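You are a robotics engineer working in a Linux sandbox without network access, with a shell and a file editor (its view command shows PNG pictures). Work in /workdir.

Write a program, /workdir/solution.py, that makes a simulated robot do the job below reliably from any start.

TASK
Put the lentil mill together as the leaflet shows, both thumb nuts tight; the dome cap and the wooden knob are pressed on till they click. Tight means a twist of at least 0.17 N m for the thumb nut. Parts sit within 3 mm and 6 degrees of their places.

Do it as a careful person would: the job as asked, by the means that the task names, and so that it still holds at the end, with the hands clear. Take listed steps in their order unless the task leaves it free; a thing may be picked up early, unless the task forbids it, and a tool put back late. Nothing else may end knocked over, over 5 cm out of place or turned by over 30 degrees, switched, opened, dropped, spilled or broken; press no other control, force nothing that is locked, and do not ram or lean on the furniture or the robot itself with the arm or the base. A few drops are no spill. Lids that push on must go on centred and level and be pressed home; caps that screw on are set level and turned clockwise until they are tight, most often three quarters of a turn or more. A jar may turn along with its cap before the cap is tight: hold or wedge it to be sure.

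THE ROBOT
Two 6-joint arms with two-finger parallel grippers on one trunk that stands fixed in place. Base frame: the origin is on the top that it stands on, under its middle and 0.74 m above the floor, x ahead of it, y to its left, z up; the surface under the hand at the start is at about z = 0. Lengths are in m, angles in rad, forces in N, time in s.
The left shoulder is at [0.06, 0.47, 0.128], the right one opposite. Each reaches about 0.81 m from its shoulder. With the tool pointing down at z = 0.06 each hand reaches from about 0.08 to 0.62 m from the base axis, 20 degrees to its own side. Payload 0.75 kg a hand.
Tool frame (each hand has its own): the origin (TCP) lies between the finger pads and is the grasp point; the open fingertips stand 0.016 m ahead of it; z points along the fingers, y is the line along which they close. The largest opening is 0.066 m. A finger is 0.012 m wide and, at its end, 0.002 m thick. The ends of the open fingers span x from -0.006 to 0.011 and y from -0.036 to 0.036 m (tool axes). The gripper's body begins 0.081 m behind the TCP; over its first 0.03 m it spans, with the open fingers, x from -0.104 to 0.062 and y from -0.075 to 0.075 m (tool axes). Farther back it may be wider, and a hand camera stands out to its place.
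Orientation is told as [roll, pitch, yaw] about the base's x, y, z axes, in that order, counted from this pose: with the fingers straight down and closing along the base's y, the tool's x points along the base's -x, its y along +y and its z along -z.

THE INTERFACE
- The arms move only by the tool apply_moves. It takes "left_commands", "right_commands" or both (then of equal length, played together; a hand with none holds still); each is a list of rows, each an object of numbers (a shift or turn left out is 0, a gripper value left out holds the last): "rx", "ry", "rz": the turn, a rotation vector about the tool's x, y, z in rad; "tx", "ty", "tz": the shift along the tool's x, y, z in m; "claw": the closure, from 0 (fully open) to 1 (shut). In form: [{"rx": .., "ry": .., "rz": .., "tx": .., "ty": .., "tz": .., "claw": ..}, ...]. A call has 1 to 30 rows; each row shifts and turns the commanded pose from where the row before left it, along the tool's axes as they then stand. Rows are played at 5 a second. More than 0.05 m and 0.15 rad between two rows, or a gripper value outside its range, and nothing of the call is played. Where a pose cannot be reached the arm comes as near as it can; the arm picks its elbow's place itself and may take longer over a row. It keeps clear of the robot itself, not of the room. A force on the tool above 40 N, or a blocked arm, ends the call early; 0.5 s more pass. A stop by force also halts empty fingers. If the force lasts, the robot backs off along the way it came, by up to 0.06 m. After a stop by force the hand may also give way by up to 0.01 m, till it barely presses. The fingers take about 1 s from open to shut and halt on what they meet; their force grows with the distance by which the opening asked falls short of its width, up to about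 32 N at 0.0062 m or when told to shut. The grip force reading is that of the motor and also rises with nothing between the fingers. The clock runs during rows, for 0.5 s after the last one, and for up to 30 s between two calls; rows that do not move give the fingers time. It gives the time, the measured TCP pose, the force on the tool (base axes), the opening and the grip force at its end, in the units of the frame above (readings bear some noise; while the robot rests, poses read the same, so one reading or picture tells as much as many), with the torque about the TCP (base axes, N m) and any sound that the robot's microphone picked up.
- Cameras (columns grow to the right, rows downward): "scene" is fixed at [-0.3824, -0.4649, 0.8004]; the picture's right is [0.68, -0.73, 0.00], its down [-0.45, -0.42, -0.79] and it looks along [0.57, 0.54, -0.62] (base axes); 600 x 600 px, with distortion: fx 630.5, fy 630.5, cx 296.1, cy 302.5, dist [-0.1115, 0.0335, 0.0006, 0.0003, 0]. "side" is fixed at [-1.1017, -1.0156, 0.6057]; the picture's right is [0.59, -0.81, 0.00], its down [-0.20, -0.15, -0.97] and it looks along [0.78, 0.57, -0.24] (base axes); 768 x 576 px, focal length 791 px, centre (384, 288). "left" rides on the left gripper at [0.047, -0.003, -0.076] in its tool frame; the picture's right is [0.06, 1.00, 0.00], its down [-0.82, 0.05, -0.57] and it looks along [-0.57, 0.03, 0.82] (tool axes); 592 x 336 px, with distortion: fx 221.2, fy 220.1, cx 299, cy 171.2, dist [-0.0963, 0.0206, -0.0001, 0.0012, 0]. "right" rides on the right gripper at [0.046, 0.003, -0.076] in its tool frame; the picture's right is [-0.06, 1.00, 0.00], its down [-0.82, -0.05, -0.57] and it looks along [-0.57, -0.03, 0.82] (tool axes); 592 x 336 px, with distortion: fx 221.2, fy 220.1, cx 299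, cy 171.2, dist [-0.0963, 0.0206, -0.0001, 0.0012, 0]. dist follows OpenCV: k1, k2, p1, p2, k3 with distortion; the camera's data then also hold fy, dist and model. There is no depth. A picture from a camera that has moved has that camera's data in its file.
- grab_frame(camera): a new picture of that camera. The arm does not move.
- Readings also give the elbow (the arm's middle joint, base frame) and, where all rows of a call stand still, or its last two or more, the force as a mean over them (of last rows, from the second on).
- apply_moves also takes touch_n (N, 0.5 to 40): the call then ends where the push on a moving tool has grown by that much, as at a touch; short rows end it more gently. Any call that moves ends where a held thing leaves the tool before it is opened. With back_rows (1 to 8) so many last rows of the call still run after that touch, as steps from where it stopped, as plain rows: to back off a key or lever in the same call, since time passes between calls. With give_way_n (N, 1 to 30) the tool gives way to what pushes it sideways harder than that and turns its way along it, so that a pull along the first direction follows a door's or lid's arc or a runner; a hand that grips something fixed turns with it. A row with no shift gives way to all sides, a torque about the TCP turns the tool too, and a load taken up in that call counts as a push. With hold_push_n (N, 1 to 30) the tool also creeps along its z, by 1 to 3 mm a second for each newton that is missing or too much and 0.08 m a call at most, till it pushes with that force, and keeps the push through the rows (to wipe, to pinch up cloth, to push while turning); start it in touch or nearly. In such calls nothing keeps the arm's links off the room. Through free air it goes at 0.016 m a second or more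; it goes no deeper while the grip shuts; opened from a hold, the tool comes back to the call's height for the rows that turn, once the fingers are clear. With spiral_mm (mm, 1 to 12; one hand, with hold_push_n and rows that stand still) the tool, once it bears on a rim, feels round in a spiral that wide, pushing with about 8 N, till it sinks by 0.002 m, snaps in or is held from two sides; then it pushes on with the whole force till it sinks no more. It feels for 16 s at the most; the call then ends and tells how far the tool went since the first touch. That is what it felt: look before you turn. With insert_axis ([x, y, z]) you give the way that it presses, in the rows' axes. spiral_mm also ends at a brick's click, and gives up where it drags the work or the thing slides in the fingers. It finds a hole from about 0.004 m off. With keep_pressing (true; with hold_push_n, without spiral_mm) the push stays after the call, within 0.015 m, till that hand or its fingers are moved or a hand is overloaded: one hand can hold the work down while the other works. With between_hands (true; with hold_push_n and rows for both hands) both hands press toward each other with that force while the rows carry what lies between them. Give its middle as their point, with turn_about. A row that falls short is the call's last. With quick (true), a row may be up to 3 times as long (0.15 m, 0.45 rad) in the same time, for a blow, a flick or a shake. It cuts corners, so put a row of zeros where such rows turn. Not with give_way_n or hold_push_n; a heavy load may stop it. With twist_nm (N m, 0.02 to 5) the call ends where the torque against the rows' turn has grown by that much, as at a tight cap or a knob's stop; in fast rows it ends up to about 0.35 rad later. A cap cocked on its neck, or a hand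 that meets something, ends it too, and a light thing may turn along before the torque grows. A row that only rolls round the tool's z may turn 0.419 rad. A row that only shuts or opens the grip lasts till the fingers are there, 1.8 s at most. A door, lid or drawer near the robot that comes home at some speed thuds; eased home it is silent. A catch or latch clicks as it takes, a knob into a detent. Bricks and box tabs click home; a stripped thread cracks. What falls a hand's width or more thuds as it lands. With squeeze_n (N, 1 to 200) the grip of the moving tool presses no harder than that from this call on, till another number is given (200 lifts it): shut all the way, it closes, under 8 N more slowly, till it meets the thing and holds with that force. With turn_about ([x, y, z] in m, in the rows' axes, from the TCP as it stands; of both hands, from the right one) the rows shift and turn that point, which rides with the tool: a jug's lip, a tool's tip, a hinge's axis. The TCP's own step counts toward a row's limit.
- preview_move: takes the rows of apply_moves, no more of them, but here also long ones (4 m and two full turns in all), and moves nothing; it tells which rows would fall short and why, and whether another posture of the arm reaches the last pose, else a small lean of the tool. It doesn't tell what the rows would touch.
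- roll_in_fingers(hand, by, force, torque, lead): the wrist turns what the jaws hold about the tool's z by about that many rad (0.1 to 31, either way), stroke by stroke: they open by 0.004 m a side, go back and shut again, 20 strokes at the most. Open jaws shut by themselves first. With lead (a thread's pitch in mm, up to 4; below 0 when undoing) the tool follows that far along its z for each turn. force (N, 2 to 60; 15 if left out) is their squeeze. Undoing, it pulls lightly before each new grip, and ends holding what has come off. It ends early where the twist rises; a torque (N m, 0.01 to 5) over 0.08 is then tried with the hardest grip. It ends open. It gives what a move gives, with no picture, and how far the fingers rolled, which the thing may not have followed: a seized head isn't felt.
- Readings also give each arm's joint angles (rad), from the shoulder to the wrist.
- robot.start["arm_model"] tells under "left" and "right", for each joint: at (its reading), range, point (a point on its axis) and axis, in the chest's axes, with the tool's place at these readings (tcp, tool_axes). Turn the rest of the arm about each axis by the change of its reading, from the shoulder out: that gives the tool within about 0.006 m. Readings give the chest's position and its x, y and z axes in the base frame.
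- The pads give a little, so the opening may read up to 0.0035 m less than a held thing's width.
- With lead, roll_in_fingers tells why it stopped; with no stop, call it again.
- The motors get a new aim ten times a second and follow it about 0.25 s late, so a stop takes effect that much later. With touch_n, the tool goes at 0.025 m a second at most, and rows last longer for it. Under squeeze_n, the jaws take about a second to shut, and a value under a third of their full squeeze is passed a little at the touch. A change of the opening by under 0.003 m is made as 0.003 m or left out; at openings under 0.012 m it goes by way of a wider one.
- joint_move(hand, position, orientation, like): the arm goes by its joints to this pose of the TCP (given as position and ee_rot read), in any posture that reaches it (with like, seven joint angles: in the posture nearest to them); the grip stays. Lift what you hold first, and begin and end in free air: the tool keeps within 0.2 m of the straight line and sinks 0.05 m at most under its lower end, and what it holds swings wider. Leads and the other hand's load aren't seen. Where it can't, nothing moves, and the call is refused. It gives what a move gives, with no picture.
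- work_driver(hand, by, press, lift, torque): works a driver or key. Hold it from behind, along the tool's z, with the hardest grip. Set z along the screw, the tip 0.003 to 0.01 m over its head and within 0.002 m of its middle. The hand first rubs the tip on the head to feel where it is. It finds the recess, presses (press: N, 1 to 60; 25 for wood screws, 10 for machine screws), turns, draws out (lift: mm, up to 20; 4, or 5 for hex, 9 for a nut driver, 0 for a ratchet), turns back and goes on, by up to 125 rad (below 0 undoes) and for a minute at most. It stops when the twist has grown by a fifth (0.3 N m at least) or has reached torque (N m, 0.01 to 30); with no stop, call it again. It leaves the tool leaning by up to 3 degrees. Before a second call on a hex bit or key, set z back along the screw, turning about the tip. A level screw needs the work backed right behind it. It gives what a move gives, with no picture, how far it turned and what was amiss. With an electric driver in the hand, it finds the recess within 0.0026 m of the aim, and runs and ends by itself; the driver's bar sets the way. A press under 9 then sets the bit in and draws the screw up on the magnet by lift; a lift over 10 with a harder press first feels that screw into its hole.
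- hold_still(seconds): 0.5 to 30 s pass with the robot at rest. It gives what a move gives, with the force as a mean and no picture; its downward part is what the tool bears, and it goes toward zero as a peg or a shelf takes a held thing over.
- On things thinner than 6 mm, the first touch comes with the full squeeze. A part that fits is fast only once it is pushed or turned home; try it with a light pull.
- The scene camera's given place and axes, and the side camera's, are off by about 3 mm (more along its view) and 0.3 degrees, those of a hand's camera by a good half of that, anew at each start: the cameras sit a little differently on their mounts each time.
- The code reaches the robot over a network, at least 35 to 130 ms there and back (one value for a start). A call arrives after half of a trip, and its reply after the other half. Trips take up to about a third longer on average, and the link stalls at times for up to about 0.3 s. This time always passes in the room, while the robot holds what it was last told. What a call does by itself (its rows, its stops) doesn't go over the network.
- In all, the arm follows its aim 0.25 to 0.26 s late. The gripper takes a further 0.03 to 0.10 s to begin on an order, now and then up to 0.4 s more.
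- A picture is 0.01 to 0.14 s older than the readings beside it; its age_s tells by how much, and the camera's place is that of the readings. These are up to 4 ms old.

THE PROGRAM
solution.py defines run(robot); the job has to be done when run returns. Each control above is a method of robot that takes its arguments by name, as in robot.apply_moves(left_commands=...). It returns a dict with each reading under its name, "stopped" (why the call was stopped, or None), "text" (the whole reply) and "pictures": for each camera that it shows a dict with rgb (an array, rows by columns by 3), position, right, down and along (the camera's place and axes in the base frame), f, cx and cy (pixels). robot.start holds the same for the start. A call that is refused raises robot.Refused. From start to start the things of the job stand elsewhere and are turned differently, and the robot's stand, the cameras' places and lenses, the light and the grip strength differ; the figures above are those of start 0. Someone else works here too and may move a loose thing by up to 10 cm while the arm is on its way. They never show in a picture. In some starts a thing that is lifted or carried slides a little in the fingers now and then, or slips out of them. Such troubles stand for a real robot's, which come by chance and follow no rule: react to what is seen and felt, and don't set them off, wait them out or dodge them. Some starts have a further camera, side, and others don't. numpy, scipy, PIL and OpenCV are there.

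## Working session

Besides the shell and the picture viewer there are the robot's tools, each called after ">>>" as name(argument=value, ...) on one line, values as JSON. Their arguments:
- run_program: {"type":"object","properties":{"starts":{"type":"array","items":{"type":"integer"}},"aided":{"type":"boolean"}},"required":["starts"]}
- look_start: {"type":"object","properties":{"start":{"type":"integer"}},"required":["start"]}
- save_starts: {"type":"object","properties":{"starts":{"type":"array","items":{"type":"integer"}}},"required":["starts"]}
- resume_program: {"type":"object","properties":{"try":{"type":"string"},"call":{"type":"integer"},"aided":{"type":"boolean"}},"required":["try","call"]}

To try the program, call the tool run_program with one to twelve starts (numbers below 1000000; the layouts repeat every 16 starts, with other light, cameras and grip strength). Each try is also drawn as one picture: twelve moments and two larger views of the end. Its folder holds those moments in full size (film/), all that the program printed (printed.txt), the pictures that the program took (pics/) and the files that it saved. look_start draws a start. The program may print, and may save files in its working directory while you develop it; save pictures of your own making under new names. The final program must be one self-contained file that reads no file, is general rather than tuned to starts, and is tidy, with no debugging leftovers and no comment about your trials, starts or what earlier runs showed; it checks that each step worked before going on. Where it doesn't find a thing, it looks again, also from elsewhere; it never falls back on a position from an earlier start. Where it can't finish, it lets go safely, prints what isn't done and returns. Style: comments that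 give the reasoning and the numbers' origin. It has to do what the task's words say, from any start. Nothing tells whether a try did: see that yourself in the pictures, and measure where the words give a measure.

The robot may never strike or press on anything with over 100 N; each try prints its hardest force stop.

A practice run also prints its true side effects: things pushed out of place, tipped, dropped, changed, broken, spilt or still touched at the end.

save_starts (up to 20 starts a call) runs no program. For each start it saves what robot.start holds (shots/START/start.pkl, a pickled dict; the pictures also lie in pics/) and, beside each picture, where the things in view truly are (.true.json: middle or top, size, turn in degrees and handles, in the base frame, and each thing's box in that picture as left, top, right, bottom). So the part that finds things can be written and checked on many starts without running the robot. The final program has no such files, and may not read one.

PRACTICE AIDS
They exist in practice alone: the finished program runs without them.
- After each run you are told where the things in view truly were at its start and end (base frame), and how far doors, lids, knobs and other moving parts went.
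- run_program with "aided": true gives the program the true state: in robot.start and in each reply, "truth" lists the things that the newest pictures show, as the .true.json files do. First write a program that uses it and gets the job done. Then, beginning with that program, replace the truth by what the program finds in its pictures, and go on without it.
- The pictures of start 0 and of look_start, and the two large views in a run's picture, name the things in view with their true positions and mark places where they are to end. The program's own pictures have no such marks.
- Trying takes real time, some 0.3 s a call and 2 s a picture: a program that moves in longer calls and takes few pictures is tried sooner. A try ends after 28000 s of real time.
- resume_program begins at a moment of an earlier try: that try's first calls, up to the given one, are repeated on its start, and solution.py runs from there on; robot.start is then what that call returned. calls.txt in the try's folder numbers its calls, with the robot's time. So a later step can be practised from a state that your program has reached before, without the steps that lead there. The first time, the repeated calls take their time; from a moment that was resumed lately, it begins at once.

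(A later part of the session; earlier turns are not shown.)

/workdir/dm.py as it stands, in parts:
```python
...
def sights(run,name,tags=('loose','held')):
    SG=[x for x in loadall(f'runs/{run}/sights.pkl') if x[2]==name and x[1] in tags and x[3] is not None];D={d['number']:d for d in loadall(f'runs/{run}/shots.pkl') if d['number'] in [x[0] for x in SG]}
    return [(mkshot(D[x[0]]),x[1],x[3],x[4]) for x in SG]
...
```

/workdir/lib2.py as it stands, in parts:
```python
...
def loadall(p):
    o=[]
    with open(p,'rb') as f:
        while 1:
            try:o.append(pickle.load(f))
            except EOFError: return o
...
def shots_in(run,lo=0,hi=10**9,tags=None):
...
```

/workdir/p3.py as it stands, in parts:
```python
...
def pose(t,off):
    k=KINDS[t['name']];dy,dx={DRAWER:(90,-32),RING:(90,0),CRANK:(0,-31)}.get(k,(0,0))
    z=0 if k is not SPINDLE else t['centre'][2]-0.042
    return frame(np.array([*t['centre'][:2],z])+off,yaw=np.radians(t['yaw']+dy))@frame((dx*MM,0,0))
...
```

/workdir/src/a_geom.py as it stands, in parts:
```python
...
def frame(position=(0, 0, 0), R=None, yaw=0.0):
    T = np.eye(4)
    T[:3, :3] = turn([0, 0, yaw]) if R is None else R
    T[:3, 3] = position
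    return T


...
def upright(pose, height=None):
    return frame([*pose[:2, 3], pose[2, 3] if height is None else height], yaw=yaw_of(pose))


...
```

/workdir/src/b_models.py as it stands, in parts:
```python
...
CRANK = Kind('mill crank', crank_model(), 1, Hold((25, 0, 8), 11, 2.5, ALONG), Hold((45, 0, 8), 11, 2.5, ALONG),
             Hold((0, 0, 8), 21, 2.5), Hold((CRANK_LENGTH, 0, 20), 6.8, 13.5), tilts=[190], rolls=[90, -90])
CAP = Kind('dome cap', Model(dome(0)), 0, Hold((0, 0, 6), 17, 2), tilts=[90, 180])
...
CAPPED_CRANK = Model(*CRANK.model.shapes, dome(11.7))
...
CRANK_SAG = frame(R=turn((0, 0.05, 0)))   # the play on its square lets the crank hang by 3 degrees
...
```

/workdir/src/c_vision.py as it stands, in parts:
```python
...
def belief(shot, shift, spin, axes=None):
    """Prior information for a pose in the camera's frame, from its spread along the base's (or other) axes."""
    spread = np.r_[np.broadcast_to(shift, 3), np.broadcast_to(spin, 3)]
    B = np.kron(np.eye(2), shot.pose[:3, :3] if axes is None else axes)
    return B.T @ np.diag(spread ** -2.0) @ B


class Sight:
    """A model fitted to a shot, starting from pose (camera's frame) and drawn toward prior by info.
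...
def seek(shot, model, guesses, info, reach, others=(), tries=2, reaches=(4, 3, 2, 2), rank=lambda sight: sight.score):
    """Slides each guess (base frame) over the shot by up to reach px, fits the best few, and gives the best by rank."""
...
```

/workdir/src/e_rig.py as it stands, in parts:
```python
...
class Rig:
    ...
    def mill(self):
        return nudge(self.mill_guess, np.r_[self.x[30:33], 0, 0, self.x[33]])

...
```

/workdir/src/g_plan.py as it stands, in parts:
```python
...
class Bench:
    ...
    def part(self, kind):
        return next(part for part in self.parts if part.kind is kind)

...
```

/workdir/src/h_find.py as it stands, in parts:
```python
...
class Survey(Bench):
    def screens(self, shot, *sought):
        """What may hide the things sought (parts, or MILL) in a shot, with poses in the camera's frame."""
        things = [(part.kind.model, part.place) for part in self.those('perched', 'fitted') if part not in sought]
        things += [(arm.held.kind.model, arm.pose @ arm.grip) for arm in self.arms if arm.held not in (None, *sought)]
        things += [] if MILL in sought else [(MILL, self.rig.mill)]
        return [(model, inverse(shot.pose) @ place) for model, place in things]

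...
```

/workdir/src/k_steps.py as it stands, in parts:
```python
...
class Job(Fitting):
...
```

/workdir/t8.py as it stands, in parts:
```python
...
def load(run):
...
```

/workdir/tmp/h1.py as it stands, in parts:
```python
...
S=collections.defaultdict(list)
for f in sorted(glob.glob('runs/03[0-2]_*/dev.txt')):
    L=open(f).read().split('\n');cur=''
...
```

```bash
cd /workdir && export PYTHONPATH=/workdir:$PYTHONPATH OPENBLAS_NUM_THREADS=1; cat > tmp/d4.py <<'E'
from p3 import *
lib2.log_sight=lambda *a,**k:None
out=[]
for run in sorted(glob.glob('runs/03[27]*')):
    SG=[x for x in loadall(run+'/sights.pkl') if x[1]=='crank' and x[3] is not None];r=run[5:]
    nums=sorted({x[0] for x in SG});S=shots_in(r,nums[0],nums[-1])
    rigd,leaf,start=pickle.load(open(f'{run}/rig.pkl','rb'))
    class Rb: pass
    Rb.start=start
    job=Job(Rb);job.rig.__dict__.update(rigd)
    for p in job.parts[:-1]: p.state='fitted';p.place=job.rig.mill@p.seat
    crank=job.part(CRANK);row=[]
    for n in nums:
        s=S[n];x=max((x for x in SG if x[0]==n),key=lambda x:x[4]);place=s.pose@x[3]
        others=job.screens(s,crank,job.part(CAP))
        for name,ts in (('near',np.r_[np.arange(-0.9,-0.29,0.05),np.arange(0.3,0.9,0.05)]),):
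            g=[upright(place)@frame(yaw=t)@CRANK_SAG for t in ts]
            w=seek(s,CAPPED_CRANK,g,belief(s,(0.001,0.001,0.0007),(0.01,0.01,0.1)),3,others,10,rank=Sight.evidence)
            row.append(f'{x[4]:.2f}/{w.score:.2f}:{w.count}')
    print(r,' '.join(row),flush=True)
E
python3 tmp/d4.py
```

```text
032_start105 0.57/0.52:54 0.56/0.32:129 0.58/0.32:119 0.59/0.46:264
032_start106 0.61/0.48:285 0.66/0.54:247 0.65/0.54:210 0.61/0.51:265
032_start107 0.69/0.35:168 0.67/0.32:190 0.64/0.31:162 0.60/0.43:270
032_start108 0.74/0.33:134 0.75/0.32:222 0.77/0.29:160 0.60/0.47:260
032_start109 0.70/0.59:90 0.74/0.46:156 0.66/0.44:178 0.59/0.45:267
032_start110 0.50/0.34:200 0.53/0.29:171 0.53/0.29:160 0.52/0.40:267
032_start111 0.61/0.30:135 0.62/0.47:60 0.56/0.25:121 0.61/0.42:261
032_start112 0.66/0.34:237 0.66/0.33:191 0.65/0.32:194 0.62/0.42:260
032_start113 0.76/0.34:138 0.76/0.31:163 0.76/0.29:148 0.58/0.43:260
032_start114 0.70/0.37:109 0.61/0.36:143 0.61/0.33:150 0.59/0.46:264
032_start115 0.56/0.29:143 0.52/0.28:110 0.51/0.21:124 0.54/0.39:273
032_start116 0.64/0.27:133 0.61/0.33:137 0.62/0.33:169 0.56/0.40:280
037_start129 0.64/0.61:64 0.58/0.42:131 0.59/0.42:174 0.54/0.38:309 0.50/0.42:263
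037_start130 0.74/0.35:151 0.77/0.30:128 0.75/0.28:140 0.64/0.45:265
037_start131 0.76/0.10:51 0.79/0.11:61 0.80/0.00:13 0.64/0.46:263 0.70/0.12:53 0.77/0.11:55 0.79/0.10:62 0.57/0.42:284 0.71/0.22:61 0.73/0.00:0 0.77/0.00:0 0.65/0.49:265
037_start132 0.76/0.00:12 0.74/0.28:99 0.72/0.31:172 0.59/0.44:273
037_start133 0.45/0.32:129 0.45/0.29:143 0.46/0.36:285 0.48/0.28:86 0.46/0.35:59 0.46/0.40:68 0.42/0.35:270 0.53/0.32:287
037_start134 0.68/0.14:76 0.72/0.25:14 0.75/0.21:129 0.63/0.48:286
037_start135 0.66/0.30:165 0.65/0.32:151 0.68/0.32:154 0.54/0.42:269
037_start136 0.53/0.44:258 0.54/0.45:264 0.56/0.47:233 0.55/0.39:263
037_start137 0.50/0.30:119 0.53/0.26:95 0.54/0.29:161 0.54/0.40:258
037_start138 0.55/0.45:273 0.52/0.42:215 0.54/0.45:248 0.50/0.38:259
037_start139 0.69/0.11:49 0.62/0.24:43 0.70/0.46:35 0.64/0.47:267
037_start140 0.61/0.33:163 0.66/0.32:125 0.58/0.24:178 0.52/0.41:271
```

```bash
cd /workdir && grep -H -B1 "DROPPED" runs/0[23]*/dev.txt | grep -v "^--" | sed 's/runs\///; s/\/dev.txt//; s/the commanded pose is now the measured one//; s/(left hand)/L/; s/(right hand)/R/' | grep -v ROUND | cut -c1-150; grep -H "left the tool" runs/0[23]*/dev.txt | grep TROUBLE | sed 's/runs\///; s/\/dev.txt//; s/the commanded pose is now the measured one//; s/(left hand)/L/; s/(right hand)/R/; s/the held thing left the tool//' | cut -c1-170; ls runs | wc -l; cat src/f_arm.py
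```

```text
021_start24:   DROPPED thumb nut [411.4 158.4 136.1]
023_start47:   DROPPED mill crank [ 407.8 -196.   202.3]
023_start54:   DROPPED cone burr [ 293.6 -204.9   32.2]
023_start54:   DROPPED thumb nut [205.1   9.8  27.9]
027_start58:   DROPPED mill crank [ 208.2 -181.1   34.3]
027_start63:   DROPPED mill crank [276.2  75.8 148.8]
027_start67:   DROPPED flour drawer [232.6 206.4 143.3]
027_start67:   DROPPED cone burr [193.2  58.6  29.5]
028_start69:   DROPPED ring burr [98.  23.1 28.1]
028_start70:   DROPPED mill crank [207.8  57.1  28.7]
028_start72:   DROPPED ring burr [443.  179.8  26.7]
028_start74:   DROPPED flour drawer [159.7 112.2  34.2]
028_start74:   DROPPED thumb nut [223.3  43.   34.9]
028_start78:   DROPPED cone burr [331.5  66.  186.6]
028_start79:   DROPPED flour drawer [204.   69.2  24.6]
029_start42:   DROPPED ring burr [164.5 -29.   74. ]
029_start43-RESULT spindle ERROR stopped in row 19 R: the held thing left the tool; the commanded pose is now the measured
029_start43:   DROPPED spindle [ 433.5 -168.7  163.2]
030_start85:   DROPPED hopper [335.3 379.5  31.1]
030_start85:   DROPPED mill crank [252.  -52.9  35. ]
030_start91:   DROPPED ring burr [183.4  58.7  31.9]
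030_start91:   DROPPED hopper [415.9 245.6 117.4]
030_start91:   DROPPED thumb nut [228.2 152.   30.2]
031_start94:   DROPPED thumb nut [336.9 276.2  35.4]
031_start97:   DROPPED cone burr [219.1  39.8  32.1]
032_start106:   DROPPED ring burr [176.8  77.4  35.4]
032_start115:   DROPPED hopper [414.6 326.5 196.9]
032_start116:   DROPPED cone burr [142.2  53.6  28. ]
037_start138:   DROPPED ring burr [178.2  77.6  32.3]
021_start24:TROUBLE stopped in row 6 L: ;  ['advance:2268', 'lower:1855', 'travel:1258', 'swing:976', 'play:943']
023_start47:TROUBLE stopped in row 6 R: ;  ['advance:2524', 'fetch:2445', 'shift:2402', 'set_down:2030', 'travel:1372', 'swing:1061', 'play:1028']
023_start53:TROUBLE stopped in row 5 L: ;  ['advance:2526', 'push_drawer:2195', 'feed:2236', 'slide:2230', 'glide:1081', 'play:1028']
023_start54:TROUBLE stopped in row 5 R: ;  ['advance:2524', 'fetch:2445', 'shift:2401', 'take:2015', 'glide:1081', 'play:1028']
023_start54:TROUBLE stopped in row 5 L: ;  ['advance:2524', 'fetch:2449', 'take:2015', 'glide:1081', 'play:1028']
027_start58:TROUBLE stopped in row 6 R: ;  ['advance:2641', 'fetch:2555', 'shift:2511', 'take:2043', 'glide:1094', 'play:1039']
027_start63:TROUBLE stopped in row 5 L: ;  ['advance:2632', 'lower:2141', 'travel:1386', 'swing:1072', 'play:1039']
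027_start67:TROUBLE stopped in row 5 L: ;  ['advance:2630', 'slide_in:2194', 'travel:1386', 'swing:1072', 'play:1039']
027_start67:TROUBLE stopped in row 5 L: ;  ['advance:2641', 'fetch:2559', 'take:2043', 'glide:1094', 'play:1039']
028_start69:TROUBLE stopped in row 6 L: ;  ['advance:2661', 'fetch:2578', 'take:2051', 'glide:1098', 'play:1043']
028_start70:TROUBLE stopped in row 5 L: ;  ['advance:2661', 'fetch:2578', 'take:2051', 'glide:1098', 'play:1043']
028_start72:TROUBLE stopped in row 6 L: ;  ['advance:2661', 'fetch:2578', 'take:2051', 'glide:1098', 'play:1043']
028_start74:TROUBLE stopped in row 6 L: ;  ['advance:2650', 'slide_in:2206', 'travel:1390', 'swing:1076', 'play:1043']
028_start74:TROUBLE stopped in row 22 R: ;  ['advance:2661', 'fetch:2574', 'shift:2530', 'set_down:2066', 'travel:1390', 'swing:1076', 'play:1043']
028_start78:TROUBLE stopped in row 7 L: ;  ['advance:2652', 'lower:2153', 'travel:1390', 'swing:1076', 'play:1043']
028_start79:TROUBLE stopped in row 5 L: ;  ['advance:2650', 'slide_in:2208', 'glide:1098', 'play:1043']
029_start42:TROUBLE stopped in row 5 R: ;  ['advance:2725', 'fetch:2630', 'shift:2586', 'set_down:2121', 'travel:1417', 'swing:1084', 'play:1051']
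030_start85:TROUBLE stopped in row 6 L: ;  ['advance:2765', 'fetch:2674', 'take:2142', 'glide:1109', 'play:1051']
030_start85:TROUBLE stopped in row 11 R: ;  ['advance:2765', 'fetch:2670', 'shift:2626', 'set_down:2157', 'travel:1421', 'swing:1084', 'play:1051']
030_start91:TROUBLE stopped in row 8 R: ;  ['advance:2765', 'fetch:2670', 'shift:2626', 'set_down:2157', 'travel:1421', 'swing:1084', 'play:1051']
030_start91:TROUBLE stopped in row 6 L: ;  ['advance:2756', 'lower:2249', 'travel:1421', 'swing:1084', 'play:1051']
030_start91:TROUBLE stopped in row 5 L: ;  ['advance:2765', 'fetch:2674', 'take:2142', 'glide:1109', 'play:1051']
030_start92:TROUBLE stopped in row 1 L: ;  ['advance:2756', 'seat_part:2681', 'screw_on:2463', 'regrip:2413', 'relax:1182', 'play:1051']
031_start94:TROUBLE stopped in row 5 L: ;  ['advance:2802', 'fetch:2711', 'take:2171', 'glide:1115', 'play:1057']
031_start97:TROUBLE stopped in row 6 L: ;  ['advance:2802', 'fetch:2711', 'take:2171', 'glide:1115', 'play:1057']
032_start106:TROUBLE stopped in row 6 R: ;  ['advance:2813', 'fetch:2717', 'shift:2673', 'set_down:2194', 'travel:1433', 'swing:1090', 'play:1057']
032_start115:TROUBLE stopped in row 6 L: ;  ['advance:2804', 'lower:2292', 'travel:1433', 'swing:1090', 'play:1057']
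032_start116:TROUBLE stopped in row 5 L: ;  ['advance:2813', 'fetch:2721', 'take:2179', 'glide:1115', 'play:1057']
037_start138:TROUBLE stopped in row 6 L: ;  ['advance:2870', 'fetch:2775', 'take:2200', 'glide:1122', 'play:1064']
173


# ----------------------------------------------------------------------------
# Moving an arm
# ----------------------------------------------------------------------------

class Trouble(Exception):
    """A step did not go as it should."""


class NotFound(Trouble):
    """A whole search was in vain."""


# A moving joint trails its aim by BAND (rad) for its friction, and by DROOP per N m of the arm's weight.
BAND = np.array([5.0, 11.0, 8.0, 2.5, 2.5, 5.0]) * 1e-3
DROOP = np.array([0.0, 2.8, 2.7, 10.0, 10.0, 0.0]) * 1e-3


class Arm:
    """One arm. Goals are true poses; aim is the commanded pose, in the terms of the readings."""

    def __init__(self, robot, side, rig):
        self.robot, self.side, self.rig, self.chain = robot, side, rig, rig.chains[side]
        self.heard = ''   # the sounds since it was last cleared
        self.note(robot.start)
        self.held = self.hold = self.grip = None   # the part in the fingers, how it is held, its pose in tool axes
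        self.trim = self.droop(self.q)   # what the aim needs beyond the friction, learnt on the spot
        self.lose_aim()
        # Out of the other arm's way and the cameras', the hand high in front of its own shoulder.
        self.home = self.need(frame((0.36, 0.96 * self.chain.shoulder[1], 0.27), hand_axes()))
        self.blank = Shot(robot.start['pictures'][side])   # tells what the camera would show from elsewhere
        self.blank.mask_fingers(inverse(rig.mounts[side]), FULL_OPENING)

    def note(self, reply):
        self.reply = reply
        joints = read_joints(reply, self.side)
        # The pose is read with more digits than the joints are.
        q = self.chain.solve(read_pose(reply, self.side), joints)
        self.q = q if q is not None and np.abs(q - joints).max() < 0.02 else joints
        self.opening = reply[self.side + '_opening']
        self.force = np.array(reply[self.side + '_wrist_force'], float)  # DEV
        self.twist = reply[self.side + '_torque'][2]
        self.listen(reply)

    def listen(self, reply):
        self.heard += reply.get('text', '').partition('heard:')[2].partition('\n')[0]

    @property
    def pose(self):
        return self.rig.tool(self.side, self.q)

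    def droop(self, q):
        return -DROOP * self.rig.sag_rows(self.side, q).sum(1)

    def rough(self, goal, margin=0.04):
        """Readings for a true pose, good to a millimetre or two, or None within margin (rad) of out of reach."""
        wrist = 1 if goal[2, 2] < -0.3 else -1   # a level hand has its wrist bent upward
        q = self.chain.outline(goal, wrist)
        if q is None:
            return None
        q -= self.rig.errors(self.side)[:6]
        low, high = self.chain.range.T
        # The arm is straight at an elbow reading of 0.2; near that it is too weak outward.
        # It would meet the robot's body turned inward by over 1.345, or with the elbow folded to 2.6.
        good = q[0] < 1.335 - margin and 0.3 + 3 * margin < q[2] < 2.56 - margin
        good = good and abs(q[3]) < 1.7 and wrist * q[4] > 0.15
        return q if good and (q > low + 0.01 + margin).all() and (q < high - 0.01 - margin).all() else None

    def readings(self, goal, near):
        """The exact readings for a true pose, from those of a pose near it."""
        offsets = self.rig.offsets(self.side, near)
        q = self.chain.solve(goal, near + offsets)
        if q is None:
            raise Trouble('a pose is out of reach')
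        return q - offsets

    def need(self, goal):
        """The exact readings for a true pose that the arm may take."""
        q = self.rough(goal, 0.0)
        if q is None:
            raise Trouble('a pose is out of reach')
        return self.readings(goal, q)

    def play(self, path, width=None, **options):
        """Sends the aim through path (joint readings), one row each."""
        for first in range(0, len(path), 30):
            rows, aim = [], self.aim
            for q in path[first:first + 30]:
                step = gap(inverse(aim) @ self.chain.forward(q), np.eye(4))
                if abs(step[5]) > 0.15:
                    step[:5] = 0   # only a pure roll may be that long
                row = dict(zip(('tx', 'ty', 'tz', 'rx', 'ry', 'rz'), map(float, step)))
                if width is not None:
                    row['claw'] = float(np.clip(1 - width / FULL_OPENING, 0, 1))
                rows.append(row)
                aim = aim @ nudge(np.eye(4), step)
            self.note(self.robot.apply_moves(**{self.side + '_commands': rows}, **options))
            self.aim, self.aim_q = aim, q
            log_move(self, path[first:first + 30], width)  # DEV
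            if self.reply['stopped'] or 'out of reach' in self.reply['text']:
                self.lose_aim()
                if 'twist_nm' in options and any(why in self.reply['text'] for why in ('torque grew', 'left the tool')):
                    return   # a nut has come to its seat, or the fingers slip round it
                raise Trouble(self.reply['stopped'] or 'a move fell short')

    def lose_aim(self):
        """After a call that ended early: the aim is then the measured pose."""
        self.aim_q, self.aim = self.q, self.chain.forward(self.q)

    def anchor(self, goal=None):
        """Rows only shift the aim, and their sum drifts; a joint move, in free air, sets it outright."""
        q = self.q if goal is None else goal
        q = q + self.droop(q)
        aim = self.chain.forward(q)
        angles = Rotation.from_matrix(aim[:3, :3] @ HAND_DOWN).as_euler('xyz')
        self.note(self.robot.joint_move(hand=self.side, position=aim[:3, 3].tolist(), orientation=angles.tolist(),
                                        like=np.insert(q, 2, 0.0).tolist()))
        self.aim, self.aim_q, self.trim = aim, q, self.droop(q)

    def pace(self, path, speed):
        """Rows along a path of joint readings: at most speed (m/s), eased at both ends."""
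        path = np.array(path)
        poses = [self.chain.forward(q) for q in path]
        steps = np.array([gap(b, a) for a, b in zip(poses, poses[1:])])
        # In rows: 5 a second, each turning 0.12 rad at most (the limit is 0.15).
        length = np.r_[0, np.cumsum(np.maximum(np.linalg.norm(steps[:, :3], axis=1) / (speed / 5),
                                               np.linalg.norm(steps[:, 3:], axis=1) / 0.12) + 1e-9)]
        whole = max(1, int(np.ceil(length[-1])))
        shares = np.cumsum([0.5] + [1.0] * (whole - 1) + [0.35, 0.15] if whole > 1 else [0.7, 0.3])
        return np.array([np.interp(shares / shares[-1] * length[-1], length, column) for column in path.T]).T

    def swing(self, stops, speed=0.2, width=None):
        """Goes through the readings in stops, in straight lines of the joints."""
        corners = [self.aim_q] + [q + self.droop(q) for q in stops]
        path = np.vstack([corners[0]] + [np.linspace(a, b, 12)[1:] for a, b in zip(corners, corners[1:])])
        self.trim = self.droop(stops[-1])
        self.play(list(self.pace(path, speed)) + [path[-1]] * 2, width)

    def line(self, start, goal):
        """The readings along a straight line between two true poses; start is near where the tool is."""
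        step = gap(goal, start)
        count = 2 + int(np.linalg.norm(step[:3]) / 0.01 + np.linalg.norm(step[3:]) / 0.1)
        path = [self.q]
        for share in np.linspace(0, 1, count)[:-1]:
            path.append(self.readings(nudge(start, share * step), path[-1]))
        path = np.array(path[1:] + [self.need(goal)])
        if np.abs(np.diff(path, axis=0)).max() > 1:
            raise Trouble('a line leads across the end of the wrist\'s range')
        return path

    def glide(self, goal, speed=0.05, start=None, width=None, rest=1):
        """Goes straight to goal. Each joint's aim leads by its friction, so that all set off together."""
        path = self.line(self.pose if start is None else start, goal)
        rows = self.pace(path, speed)
        heading = np.diff(np.vstack([path[0], rows]), axis=0) / np.linalg.norm(
            np.diff(np.vstack([path[0], rows]), axis=0), axis=1, keepdims=True).clip(1e-9)
        # A joint that has next to no way to go gets no lead, and stays where it sticks.
        lead = BAND * np.clip(heading * np.linalg.norm(path[-1] - path[0]) / 0.002, -1, 1)
        rows = list(rows + lead + self.trim)
        if np.linalg.norm(gap(self.chain.forward(rows[0]), self.aim)[3:]) > 0.14:
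            rows = list(self.pace([self.aim_q, rows[0]], speed)) + rows[1:]   # too long a turn for one row
        self.play(rows + rows[-1:] * rest, width)

    def arrive(self, goal, back, tolerance=1.6 * MM):
        """Glides to goal; if it ends too far off, it backs away by back and comes in again with a better aim."""
        self.glide(goal)
        for _ in range(3):
            miss = self.miss(goal, (0, 0, 0.01))
            log('   arrive', miss * 1e3, gap(goal, self.pose)[3:] * 1e3)  # DEV
            if np.abs(miss).max() < tolerance:
                break
            if np.abs(miss).max() > 0.008:   # friction alone leaves 4 mm at most
                self.glide(nudge(self.pose, np.r_[2 * back, 0, 0, 0]))
                raise Trouble('something is in the fingers\' way')
            self.trim += 0.7 * (self.need(goal) - self.q).clip(-0.012, 0.012)
            self.glide(nudge(goal, np.r_[back, 0, 0, 0]), rest=0)
            self.glide(goal)

    def miss(self, goal, point):
        """Where point (tool's frame) should be, less where it is."""
        return apply(goal, point) - apply(self.pose, point)

    def settle(self, goal, point, tolerance):
        """Brings point (tool's frame) sideways within tolerance of where goal has it.

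        Sticking joints cannot make tiny steps, but they repeat a longer one well. So the arm backs off
        upward and comes in again the same way, with its last miss added to the aim.
        """
        q = self.need(goal)
        rising = np.sign(self.chain.jacobian(q)[1][2])
        away = np.where([0, 1, 1, 0, 0, 0], rising, 1.0)
        for attempt in range(10):
            far, near = q + self.trim + away * (BAND + 0.008), q + self.trim - away * BAND
            first = list(self.pace([self.aim_q, far], 0.08))
            self.play(first + [far + (near - far) * s for s in (0.5, 0.7, 0.85, 1.0, 1.0)] + [near + away * BAND / 2])
            miss = self.miss(goal, point)
            log('   settle', attempt, miss * 1e3)  # DEV
            self.trim += (q - self.q).clip(-0.015, 0.015) / (1.2 + 0.6 * attempt)
            # Its stops scatter by a millimetre, so the longer it tries, the more will do.
            if np.hypot(*miss[:2]) < tolerance + 0.1 * MM * attempt and abs(miss[2]) < (2 + 0.5 * attempt) * MM:
                return

    def dip(self, depth, speed=0.015):
        """Lowers (or raises) the tool by the shoulder alone: level with the shoulder, that is straight down,
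        and the other joints stay stuck just where they were set."""
        rate = self.chain.jacobian(self.q)[1][2, 1]
        start, end = self.aim_q.copy(), self.aim_q.copy()
        start[1] = self.q[1] + self.trim[1] - np.sign(rate * depth) * BAND[1]
        end[1] = start[1] - depth / rate
        self.play(list(np.linspace(start, end, 2 + int(abs(depth) / speed * 5))[1:]) + [end])

    def ease(self, rise):
        """Raises the tool from a push, when its aim is unsure by 10 mm: in small steps, till the readings show it."""
        goal, step = self.pose[2, 3] + rise, np.array([0, 0.0025 / self.chain.jacobian(self.q)[1][2, 1], 0, 0, 0, 0])
        for _ in range(12):
            if self.pose[2, 3] < goal - 0.001:
                self.play([self.aim_q + step])

    def poise(self, goal, point, drop, tolerance):
        """Sets the tool where a dip by drop will bring it to goal."""
        q = self.need(goal)
        q[1] += drop / self.chain.jacobian(q)[1][2, 1]
        hover = self.rig.tool(self.side, q)
        miss = self.miss(hover, point)
        if np.hypot(*miss[:2]) > tolerance or abs(miss[2]) > 0.0025 or np.abs(gap(hover, self.pose)[3:]).max() > 0.015:
            self.settle(hover, point, tolerance)

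    def feel(self, push, spiral):
        """Lets the robot rub the held part round on a rim (spiral, in mm) and push it in where it sinks."""
        self.note(self.robot.apply_moves(**{self.side + '_commands': [{}] * 5}, hold_push_n=push, spiral_mm=spiral,
                                         insert_axis=(-self.aim[2, :3]).tolist()))
        log('   felt', brief(self).split('left tool went')[-1])  # DEV
        self.lose_aim()

    def roll(self, wrist, step=0.4, **options):
        """Turns the last joint alone, to the reading wrist."""
        end = np.r_[self.aim_q[:5], wrist]
        self.play(list(np.linspace(self.aim_q, end, 2 + int(abs(wrist - self.aim_q[5]) / step))[1:]) + [end], **options)

    def relax(self):
        """Takes any push off, so that the hand stays where it is when the fingers open."""
        self.play([self.q + self.trim])

    def fingers(self, width, squeeze=200):
        self.play([self.aim_q] * 3, width, squeeze_n=squeeze)

    def look(self):
        reply = self.robot.grab_frame(camera=self.side)
        self.listen(reply)
        shot = Shot(reply['pictures'][self.side])
        shot.truth = note_truth(reply)  # DEV
        q = self.chain.solve(shot.pose @ inverse(self.rig.mounts[self.side]), self.q)
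        self.q = self.q if q is None else q
        shot.side, shot.q, shot.opening = self.side, self.q, self.opening
        self.rig.place(shot)
        return shot
```

```bash
cd /workdir && for r in 027_start63 027_start67 028_start78 030_start91 032_start115 023_start47; do echo $r; tail -4 runs/$r/printed.txt | cut -c1-150; done; cat src/g_plan.py
```

```text
027_start63
Mishap with the mill crank: no grip suits the mill crank
Mishap with the mill crank: no grip suits the mill crank
Giving up: too many mishaps with the mill crank
Not fitted: mill crank, dome cap, wooden knob
027_start67
Mishap with the flour drawer: stopped in row 5 (left hand): the held thing left the tool
Mishap with the cone burr: the cone burr is not where it was
Mishap with the cone burr: stopped in row 5 (left hand): the held thing left the tool
The mill is put together.
028_start78
Mishap with the cone burr: no grip suits the cone burr
Mishap with the cone burr: no grip suits the cone burr
Giving up: too many mishaps with the cone burr
Not fitted: cone burr, ring burr, hopper, thumb nut, thumb nut, spacer collar, mill crank, dome cap, wooden knob
030_start91
Mishap with the mill crank: stopped in row 7 (left hand): the force on the tool passed its limit at 46 N (the readings are from after the stop)
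Giving up: too many mishaps with the mill crank
On withdrawing: stopped in row 7 (left hand): the force on the tool passed its limit at 47 N (the readings are from after the stop); the commanded pos
Not fitted: mill crank, dome cap, wooden knob
032_start115
Mishap with the hopper: stopped in row 6 (left hand): the held thing left the tool
Mishap with the spacer collar: the spacer collar is not where it was
The mill is put together.
023_start47
Mishap with the wooden knob: no grip suits the wooden knob
Mishap with the wooden knob: no grip suits the wooden knob
Giving up: too many mishaps with the wooden knob
Not fitted: wooden knob


# ----------------------------------------------------------------------------
# Room for the hand, and ways to hold a part
# ----------------------------------------------------------------------------

def hull_planes(corners):
    return np.unique(ConvexHull(np.array(corners) * MM).equations.round(6), axis=0)


def box_corners(x, y, z):
    return [(a, b, c) for a in x for b in y for c in z]


# Convex pieces of the gripper (mm, tool's frame; a finger's y counts outward from its pad).
FINGER_TIP = np.array([(-4, 0, 16), (8, 0, 16)]) * MM
FINGER_SOLIDS = [hull_planes(box_corners((-4, 8), (0, 2.5), (16.5,)) + box_corners((-6, 11), (0, 5), (6,))
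                             + box_corners((-22, 18), (0, 32), (-44,))),
                 hull_planes(box_corners((-22, 25), (0, 33), (-44,)) + box_corners((-27, 25), (0, 51), (-52, -81)))]
# The fingers' rail, the wrist, a bracket on one side and the camera on the other.
BODY = [box_corners((-30, 28), (-76, 76), (-80, -112)), box_corners((-34, 34), (-34, 34), (-112, -230)),
        box_corners((-106, 0), (-28, 28), (-98, -160)), box_corners((28, 66), (-20, 20), (-66, -100))]
BODY_CORNERS, BODY_SOLIDS = np.vstack(BODY) * MM, [hull_planes(corners) for corners in BODY]


def outside(planes, points):
    """At least how far the nearest of points (3 by n) lies outside a convex solid."""
    return (planes[:, :3] @ points + planes[:, 3:]).max(0).min(initial=1.0)


def room(tool, opening, points, load=None):
    """The least gap between points and the hand at tool; load is a held part's hull in the tool's frame."""
    local = tool[:3, :3].T @ (points - tool[:3, 3]).T
    local = local[:, (local[0] ** 2 + local[1] ** 2 < 0.15 ** 2) & (local[2] < (0.04 if load is None else 0.13))]
    folded = np.array([local[0], np.abs(local[1]) - opening / 2, local[2]])
    gaps = [outside(planes, folded) for planes in FINGER_SOLIDS] + [outside(planes, local) for planes in BODY_SOLIDS]
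    gaps.append(apply(tool, BODY_CORNERS)[:, 2].min())   # the table
    return min(gaps + ([] if load is None else [outside(load, local)]))


def grip_pose(hold, spin, pitch, floors=()):
    """The tool in the part's frame, with the point of hold 7 mm up from the fingertips.

    These stay above each of floors, given as a normal and a height along it, or else above that of hold.
    """
    R = hand_axes(spin, pitch)
    tool = frame(hold.point - R @ (hold.ahead, 0, 9 * MM), R)
    tips = np.vstack([FINGER_TIP + (0, side * (hold.jaws / 2 + 2.5 * MM), 0) for side in (-1, 1)])
    for normal, height in floors or [(UP, hold.floor)]:
        way = normal - R[:, 1] * (normal @ R[:, 1])   # the part stays midway between the fingers
        tool[:3, 3] += way * max(0.0, height - (apply(tool, tips) @ normal).min()) / (way @ normal)
    return tool


Grip = namedtuple('Grip', 'strain hold tool')
LEAN_COST = 3.0   # strain per rad of the hand's lean


def grips_for(kind, holds, before=UP, after=UP):
    """The grips, easiest first, for a part whose direction before points up as it is taken, and after as it is left.

    To tip it, the hand leans half that turn one way at first, and as far the other way in the end.
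    """
    grips = []
    for hold in dict.fromkeys([*holds, *[hold.snug for hold in holds]]):
        floors = [(UP, hold.floor) if up[2] > 0.95 else (up, (kind.cloud @ up).min() + 2 * MM)
                  for up in (before, after)]
        for spin in hold.spins:
            ups = np.array([before, after]) @ turn((0, 0, spin))
            askew = np.abs(ups[:, 1]).max()   # of the closing axis; it is best level
            for lean in hold.leans if askew < (0.55 if kind is CRANK else 0.2) else ():
                tool = grip_pose(hold, spin, np.arctan2(*ups.sum(0)[::2]) + lean, floors)
                strain = LEAN_COST * (abs(lean) + askew) + hold.across * abs(np.sin(spin))
                grips.append(Grip(strain + (hold.snug is not holds[0].snug) + (hold not in holds), hold, tool))
    return sorted(grips, key=lambda grip: grip.strain)


def endwise_grips(kind, up):
    """Grips across the two ends of a part on its side: one that has rolled against something may offer no others."""
    along = unit(UP - up * up[2])
    level = frame(R=np.array([np.cross(along, up), along, up]).T)
    cloud = kind.cloud @ level[:3, :3] / MM
    strip = cloud[np.abs(cloud[:, 0] - cloud[:, 0].min() - np.ptp(cloud[:, 0]) / 2) < 8]   # what comes between the pads
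    size = np.ptp(strip, axis=0)
    if abs(up[2]) > 0.9 or size[1] > 40:
        return []
    holds = Hold(strip.max(0) - (size[0] / 2, size[1] / 2, 8), size[1], cloud[:, 2].min() + 2, ALONG),
    grips = [Grip(grip.strain + 1.5, grip.hold, level @ grip.tool) for grip in grips_for(kind, holds)]
    holds[0].point = holds[0].snug.point = apply(level, holds[0].point)
    return grips


# The robot's camera post stands on the base's origin and leans back.
POST = np.array([(r * np.cos(a) - 0.2 * z, r * np.sin(a), z) for a in np.arange(0, 6.2, np.pi / 8)
                 for r, z in [(0.055, 0.02), (0.055, 0.04)] + [(0.03, z) for z in np.arange(0.06, 0.5, 0.02)]])

LEAFLET_CLOUD = np.array([np.array(LEAFLET_SIZE) * (s, y, s) for s in np.linspace(0, 1, 28)
                          for y in np.linspace(-1, 1, 35)]) * MM
MILL_CLOUD = np.vstack([MILL.cloud(), lattice((FRONT * MM, -FRONT * MM), (-0.085, 0.085), DECK * MM)])
BLOCK_CLOUD = BLOCK.cloud()
# Another job's tools and boxes lie at the right, from 0.37 m beside the mill on; none is over 0.06 m high.
NEIGHBOURS = lattice((-0.2, 0.2), (-0.45, -0.37), 0.06, 0.015)
WALL_Y = 0.50   # the room's wall, from the mill, less a margin


class Part:
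    """One of the parts. seat is where it belongs in the mill's frame, place where it is or last was."""

    def __init__(self, kind, seat):
        self.kind, self.seat, self.place = kind, seat, None
        self.state = 'missing'   # or 'loose' on the table, 'held', 'perched' on the mill but not home, 'fitted'
        self.on_stud = False     # a nut's thread has been started
        self.tumbled = False     # it may have fallen over
        self.misses = []         # where the hand went for it in vain

    def lose(self):
        self.state, self.tumbled = 'missing', True

    @property
    def cloud(self):
        return apply(self.place, self.kind.cloud)

    def alike(self, place):
        """Of the poses that look like place, the one that is headed most like the part's own."""
        turned = yaw_of(inverse(place) @ self.place)
        return place @ frame(yaw=turned - wrap(turned, 2 * np.pi / self.kind.fold) if self.kind.fold else turned)


class Bench:
    """What stands where, and how the arms get about among it."""

    def __init__(self, robot):
        self.robot, self.rig = robot, Rig(robot.start)
        self.arms = self.left, self.right = [Arm(robot, side, self.rig) for side in SIDES]
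        self.parts, self.leaflet, self.block = [Part(*step) for step in STEPS], None, None

    def part(self, kind):
        return next(part for part in self.parts if part.kind is kind)

    def those(self, *states):
        return [part for part in self.parts if part.state in states]

    def unseen_height(self):
        """How high the parts stand whose places are not known."""
        return max([0.0] + [part.kind.top(rest) + 0.005 for part in self.those('missing') for rest in part.kind.rests])

    def clutter(self, without=None, more=()):
        """Points on everything but the part without, which has room around it even among the neighbours."""
        neighbours = apply(self.rig.mill, NEIGHBOURS)
        if without is not None and without.state == 'loose':
            neighbours = neighbours[cKDTree(without.cloud[:, :2]).query(neighbours[:, :2])[0] > 0.03]
        clouds = [apply(self.rig.mill, MILL_CLOUD), neighbours, POST, *more]
        clouds += [part.cloud for part in self.those('loose', 'perched', 'fitted') if part is not without]
        if self.leaflet is not None:
            clouds.append(apply(self.leaflet, LEAFLET_CLOUD))
        if self.block is not None:
            clouds.append(apply(self.block, BLOCK_CLOUD))
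        return np.vstack(clouds)

    def off_wall(self, arm, q, tool):
        """The upper arm (0.3 m long, some 0.06 by 0.1 m thick) leans back toward the wall when the hand is near."""
        elbow = arm.chain.shoulder[1] + (0.3 * np.sin(-q[1]) + 0.03) * np.sin(q[0]) + 0.05 * abs(np.cos(q[0]))
        return self.rig.mill[1, 3] + WALL_Y - max(elbow, apply(tool, BODY_CORNERS)[:, 1].max() + 0.005)

    def strain(self, arm, tool, opening, clutter, rise):
        """How ill a pose suits, with a straight way up by rise: 0 at best, infinite if it can't be had."""
        q, above = arm.rough(tool), arm.rough(lifted(tool, rise))
        if q is None or above is None or min(self.off_wall(arm, q, tool), self.off_wall(arm, above, tool)) < 0:
            return np.inf
        # What lies lower than the fingertips is no matter.
        clutter = clutter[clutter[:, 2] > apply(tool, FINGER_TIP)[:, 2].min() - 1.2 * MM]
        gaps = 1.0
        for share in (0, 0.5, 1):
            gaps = min(gaps, room(lifted(tool, rise * share), opening, clutter))
            if gaps < 1.5 * MM:
                return np.inf
        return 3 * max(0.0, 1 - gaps / 0.009) ** 2 + 0.02 * q[5] ** 4 + 5 * max(0.0, 0.8 - above[2])

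    def cruising(self, arm, q):
        """A posture high over everything, near the readings q."""
        x, y, _ = arm.chain.shoulder
        reach = np.clip(np.hypot(*(self.rig.tool(arm.side, q)[:2, 3] - (x, y))), 0.35, 0.46)
        return np.r_[q[0], arm.rough(frame((x + reach, y, 0.25), hand_axes()))[1:5], q[5]]

    def route(self, arm, goal, opening):
        """Stops (joint readings) on a free way to the readings goal."""
        clutter, load = self.clutter(), None
        if arm.held:
            corners = apply(arm.grip, arm.held.kind.cloud)
            load = ConvexHull(corners).equations

        def freedom(q):
            tool = self.rig.tool(arm.side, q)
            low = apply(tool, corners if arm.held else FINGER_TIP)[:, 2].min() - self.unseen_height()
            return min(room(tool, opening, clutter, load), low, self.off_wall(arm, q, tool) + 0.02)

        def detours(q):
            up = arm.rough(lifted(self.rig.tool(arm.side, q), 0.04))
            high = self.cruising(arm, q)
            return [way for way in ([], [up], [high], [up, high]) if all(stop is not None for stop in way)]

        ends = [(self.rig.tool(arm.side, q)[:3, 3], freedom(q)) for q in (arm.q, goal)]
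        ways = [out + back[::-1] + [goal] for out in detours(arm.q) for back in detours(goal)]
        best = (-np.inf, None)
        for way in sorted(ways, key=lambda way: np.abs(np.diff([arm.q] + way, axis=0))[:, :3].sum() + 0.01 * len(way)):
            spare = np.inf
            for a, b in zip([arm.q] + way, way):
                for q in np.linspace(a, b, 2 + int(np.abs(b - a).max() / 0.04))[1:]:
                    if spare > best[0]:
                        # 20 mm all the way, but near an end no more than there is at that end.
                        at = self.rig.tool(arm.side, q)[:3, 3]
                        wanted = min([0.02] + [free - 0.002 + 0.2 * np.linalg.norm(at - end) for end, free in ends])
                        spare = min(spare, freedom(q) - wanted)
            if spare >= 0:
                return way
            best = max(best, (spare, way), key=lambda pair: pair[0])
        log('   tight route', best[0] * 1e3)  # DEV
        if best[0] < -0.012:
            raise Trouble('no free way for the hand')
        return best[1]

    def travel(self, arm, tool, width=None):
        goal = tool if tool.ndim == 1 else arm.need(tool)
        with suppress(self.robot.Refused):   # at the very edge of its reach
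            arm.anchor()
        arm.swing(self.route(arm, goal, max(arm.opening, width or 0)), width=width)

    def make_way(self, arm):
        """Sends the other arm home."""
        other = self.right if arm is self.left else self.left
        if np.abs(other.q - other.home).max() > 0.05:
            self.travel(other, other.home)

    def rise_clear(self, arm):
        """Draws the hand, and what it holds, straight up from among the things beside it."""
        tool, clutter = arm.pose, self.clutter()
        lowest = np.vstack([FINGER_TIP] + ([apply(arm.grip, arm.held.kind.cloud)] if arm.held else []))
        beside = clutter[np.hypot(*(clutter[:, :2] - tool[:2, 3]).T) < 0.04, 2]
        rise = min(0.12, beside.max(initial=self.unseen_height()) + 0.012 - apply(tool, lowest)[:, 2].min())
        while rise > 0.002 and arm.rough(lifted(tool, rise), 0.0) is None:
            rise -= 0.01
        if rise > 0.002:
            arm.glide(lifted(tool, rise), rest=0)
```

```bash
cd /workdir && grep -A14 "DROPPED" runs/027_start63/dev.txt | cut -c1-220; grep -A14 "DROPPED" runs/028_start78/dev.txt | cut -c1-220; ls runs/027_start63 runs/027_start63/film; sed -n 1,130p src/i_hand.py
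```

```text
   DROPPED mill crank [276.2  75.8 148.8]
   search 0 ['mill crank'] []
   tour left [200.  60.] 19.993 20.887
   search 1 ['mill crank'] []
   tour left [200. 120.] 5.889 14.842
   search 2 [] [('mill crank', 40, 69, -97)]
   search 3 ['mill crank'] []
   tour left [260.   0.] 2.728 11.792
   search 4 ['mill crank'] []
   tour left [260. 180.] 1.537 10.131
   search 5 ['mill crank'] []
   tour left [320. 360.] 0.947 9.129
   search 6 ['mill crank'] []
   tour left [200. 120.] 0.736 8.279
   search 7 ['mill crank'] []
   DROPPED cone burr [331.5  66.  186.6]
   search 0 ['cone burr'] []
   tour left [320.   0.] 11.974 20.507
   search 1 [] [('cone burr', 48, 19, -32)]
   search 2 [] [('cone burr', 63, 95, -28)]
   search 3 [] []
found 3 ring(219,22)0.70/0.4 hopper(239,433)0.70/0.4 crank(554,-154)0.70/0.4 collar(299,-39)0.76/1.5 nut(420,387)0.70/0.4 nut(334,279)0.70/0.4 cap(197,-161)0.70/0.4 knob(273,-214)0.69/0.9 cone(299,-127)0.61/1.7^107
   CHECK cone burr loose 195
ROUND cone burr loose 4 367.7
  shift cone burr right 0 1.015 [205.  111.3]
   #47 loose 0.7 149 [ 299.9 -127.7   18.1] -171  T[289, -126, 13] -68 110
   CHECK cone burr loose 198
ROUND cone burr loose 5 372.7
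  shift cone burr right 0 1.476 [167.8  96.6]
   #48 loose 0.59 72 [ 301.1 -124.9   16.7] -169  T[289, -126, 13] -68 110
runs/027_start63:
calls.txt
dev.txt
film
film.png
moves.pkl
pics
printed.txt
rig.pkl
shots.pkl
sights.pkl
solution.py
states.pkl

runs/027_start63/film:
00_0s.png
01_36s.png
02_113s.png
03_168s.png
04_241s.png
05_370s.png
06_509s.png
07_798s.png
08_947s.png
09_1111s.png
10_1372s.png
11_1581s.png


# ----------------------------------------------------------------------------
# Taking a part, and putting it down
# ----------------------------------------------------------------------------

# A way to carry a part: the hand takes it by hold with the tool at grip (part's frame) and brings it to place.
Plan = namedtuple('Plan', 'strain arm hold grip place')
NO_PLAN = Plan(np.inf, None, None, None, None)


def easiest(*plans):
    return min(plans, key=lambda plan: plan.strain)


def headroom(kind, place, grip):
    """How far above its grip the hand waits: the fingertips 15 mm over the part."""
    return kind.top(place) - apply(place @ grip, FINGER_TIP)[:, 2].min() + 0.015


def headings(kind, up, count=12):
    """Poses all round in which a part rests at the origin with its direction up pointing up."""
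    axis = np.cross(up, UP)
    R = turn(unit(axis + (0, 1e-9, 0)) * np.arctan2(np.linalg.norm(axis), up[2]))
    return [frame(yaw=yaw) @ kind.resting(R) for yaw in 2 * half_turn(count)]


def next_ups(kind, up):
    """The directions to turn up next, for a fallen part that has up pointing up.

    The hand can tip it by little more than a quarter turn; let go there, it falls onto its nearest rest.
    """
    if up[2] > -0.15:
        return [UP]
    if kind is CRANK:
        # On its back, the fingers can't get at its pin; set down askew, it rolls onto its side.
        return [unit((up[0], side, -0.87)) for side in (-0.5, 0.5)]
    # The ring's lugs must come to lie neither between the fingers nor underneath.
    around = np.pi / 4 + 2 * half_turn(4) if kind is RING else 2 * half_turn(12)
    bearings = around if up[2] < -0.99 else [np.arctan2(up[1], up[0])]
    return [np.array([-up[2] * np.cos(t), -up[2] * np.sin(t), np.hypot(*up[:2])]) for t in bearings]


class Planner:
    """Weighs the ways to take one part, with everything else where it is now, and remembers what it has weighed."""

    def __init__(self, bench, part, more=()):
        self.bench, self.part, self.kind = bench, part, part.kind
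        self.clutter, self.known = bench.clutter(part, more), {}

    def recall(self, weigh, arm, place, grip):
        key = weigh, arm, grip.hold, np.round(place @ grip.tool + 1e-7, 4).tobytes()
            self.known[key] = weigh(arm, place, grip)

    def on_table(self, arm, place, grip):
        # Across the drawer the jaws have only 5 mm to spare, which can't be helped.
        points = np.vstack([self.clutter, apply(place, self.kind.cloud)]) if grip.hold.width < 0.05 else self.clutter
        return self.bench.strain(arm, place @ grip.tool, grip.hold.jaws, points, headroom(self.kind, place, grip.tool))

    def on_mill(self, arm, place, grip):
        if self.kind is DRAWER:
            return max(self.bench.strain(arm, place @ frame((x, 0, 0)) @ grip.tool, FULL_OPENING, self.clutter, 0.04)
                       for x in (-0.095, -0.041))
        return self.bench.strain(arm, place @ grip.tool, grip.hold.width + 0.008, self.clutter,
                                 WAYS_IN[self.kind][0] * MM + 0.015)

    def carry(self, arm, start, grips, ends, weigh_end, onward=None, best=NO_PLAN):
        """The easiest plan from start to one of ends, or best; onward gives the strain of what follows an end."""
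        for grip in grips:
            if best.strain < grip.strain + 0.2:
                break
            first = grip.strain + self.recall(self.on_table, arm, start, grip)
            for end in ends if first < best.strain else ():
                strain = first + self.recall(weigh_end, arm, end, grip)
                if strain < best.strain:
                    best = easiest(best, Plan(strain + (onward(end) if onward else 0), arm, grip.hold, grip.tool, end))
        return best

    def to_seat(self, start):
        """The left hand fits every part: the mill stands within its easy reach, but not within the right one's."""
        if not stands(start):
            return NO_PLAN
        seat = self.bench.rig.mill @ self.part.seat
        ends = [seat @ frame(yaw=t) for t in self.kind.turns()]
        if 'grips' not in self.known:
            self.known['grips'] = grips_for(self.kind, self.kind.holds[:1])
        return self.carry(self.bench.left, start, self.known['grips'], ends, self.on_mill)

    def to_table(self, start, ups, spots, onward=None):
        """The easiest plan to bring the part to one of spots, the first ones rather, with one of ups pointing up."""
        ways = [(grips_for(self.kind, self.kind.holds, start[2, :3], up), headings(self.kind, up)) for up in ups]
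        if np.allclose(ups[0], start[2, :3]):
            ways.append((endwise_grips(self.kind, ups[0]), ways[0][1]))
        best = NO_PLAN
        for number, spot in enumerate(spots):
            if best.strain < 1 + 0.3 * number:
                break
            for grips, poses in ways:
                places = [frame(spot) @ pose for pose in poses]
                for arm in self.bench.arms:
                    best = self.carry(arm, start, grips, places, self.on_table, onward, best)
        return best

    def onward(self, place):
        """The strain of the move that would follow from place."""
        alike = place[:3, 3] if stands(place) and not self.kind.fold else place
        key = np.round(alike, 3).tobytes()
            self.known[key] = (self.to_seat(place) if stands(place) else self.to_table(
                place, next_ups(self.kind, place[2, :3]), [place[:3, 3] * (1, 1, 0)])).strain

    def shift(self, shunned=None):
        """The easiest plan to set the part where it can be taken on from; a fallen one is tipped, if possible."""
        start, spots = self.part.place, self.bench.spots(self.part)
        if shunned:
            spots = [spot for spot in spots if np.linalg.norm(spot - shunned.place[:3, 3]) > 0.1]
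        nearest = sorted(spots, key=lambda spot: np.linalg.norm(spot - start[:3, 3]))[:1]
        plan = NO_PLAN
        if not stands(start):
            plan = self.to_table(start, next_ups(self.kind, start[2, :3]), spots[:8] + nearest)
        return plan if plan.strain < 4 else easiest(plan, self.to_table(start, [start[2, :3]], spots, self.onward))


class Handling(Finder):
    """Picking up and setting down, each checked by eye and by the fingers' opening."""

    def lane(self):
```

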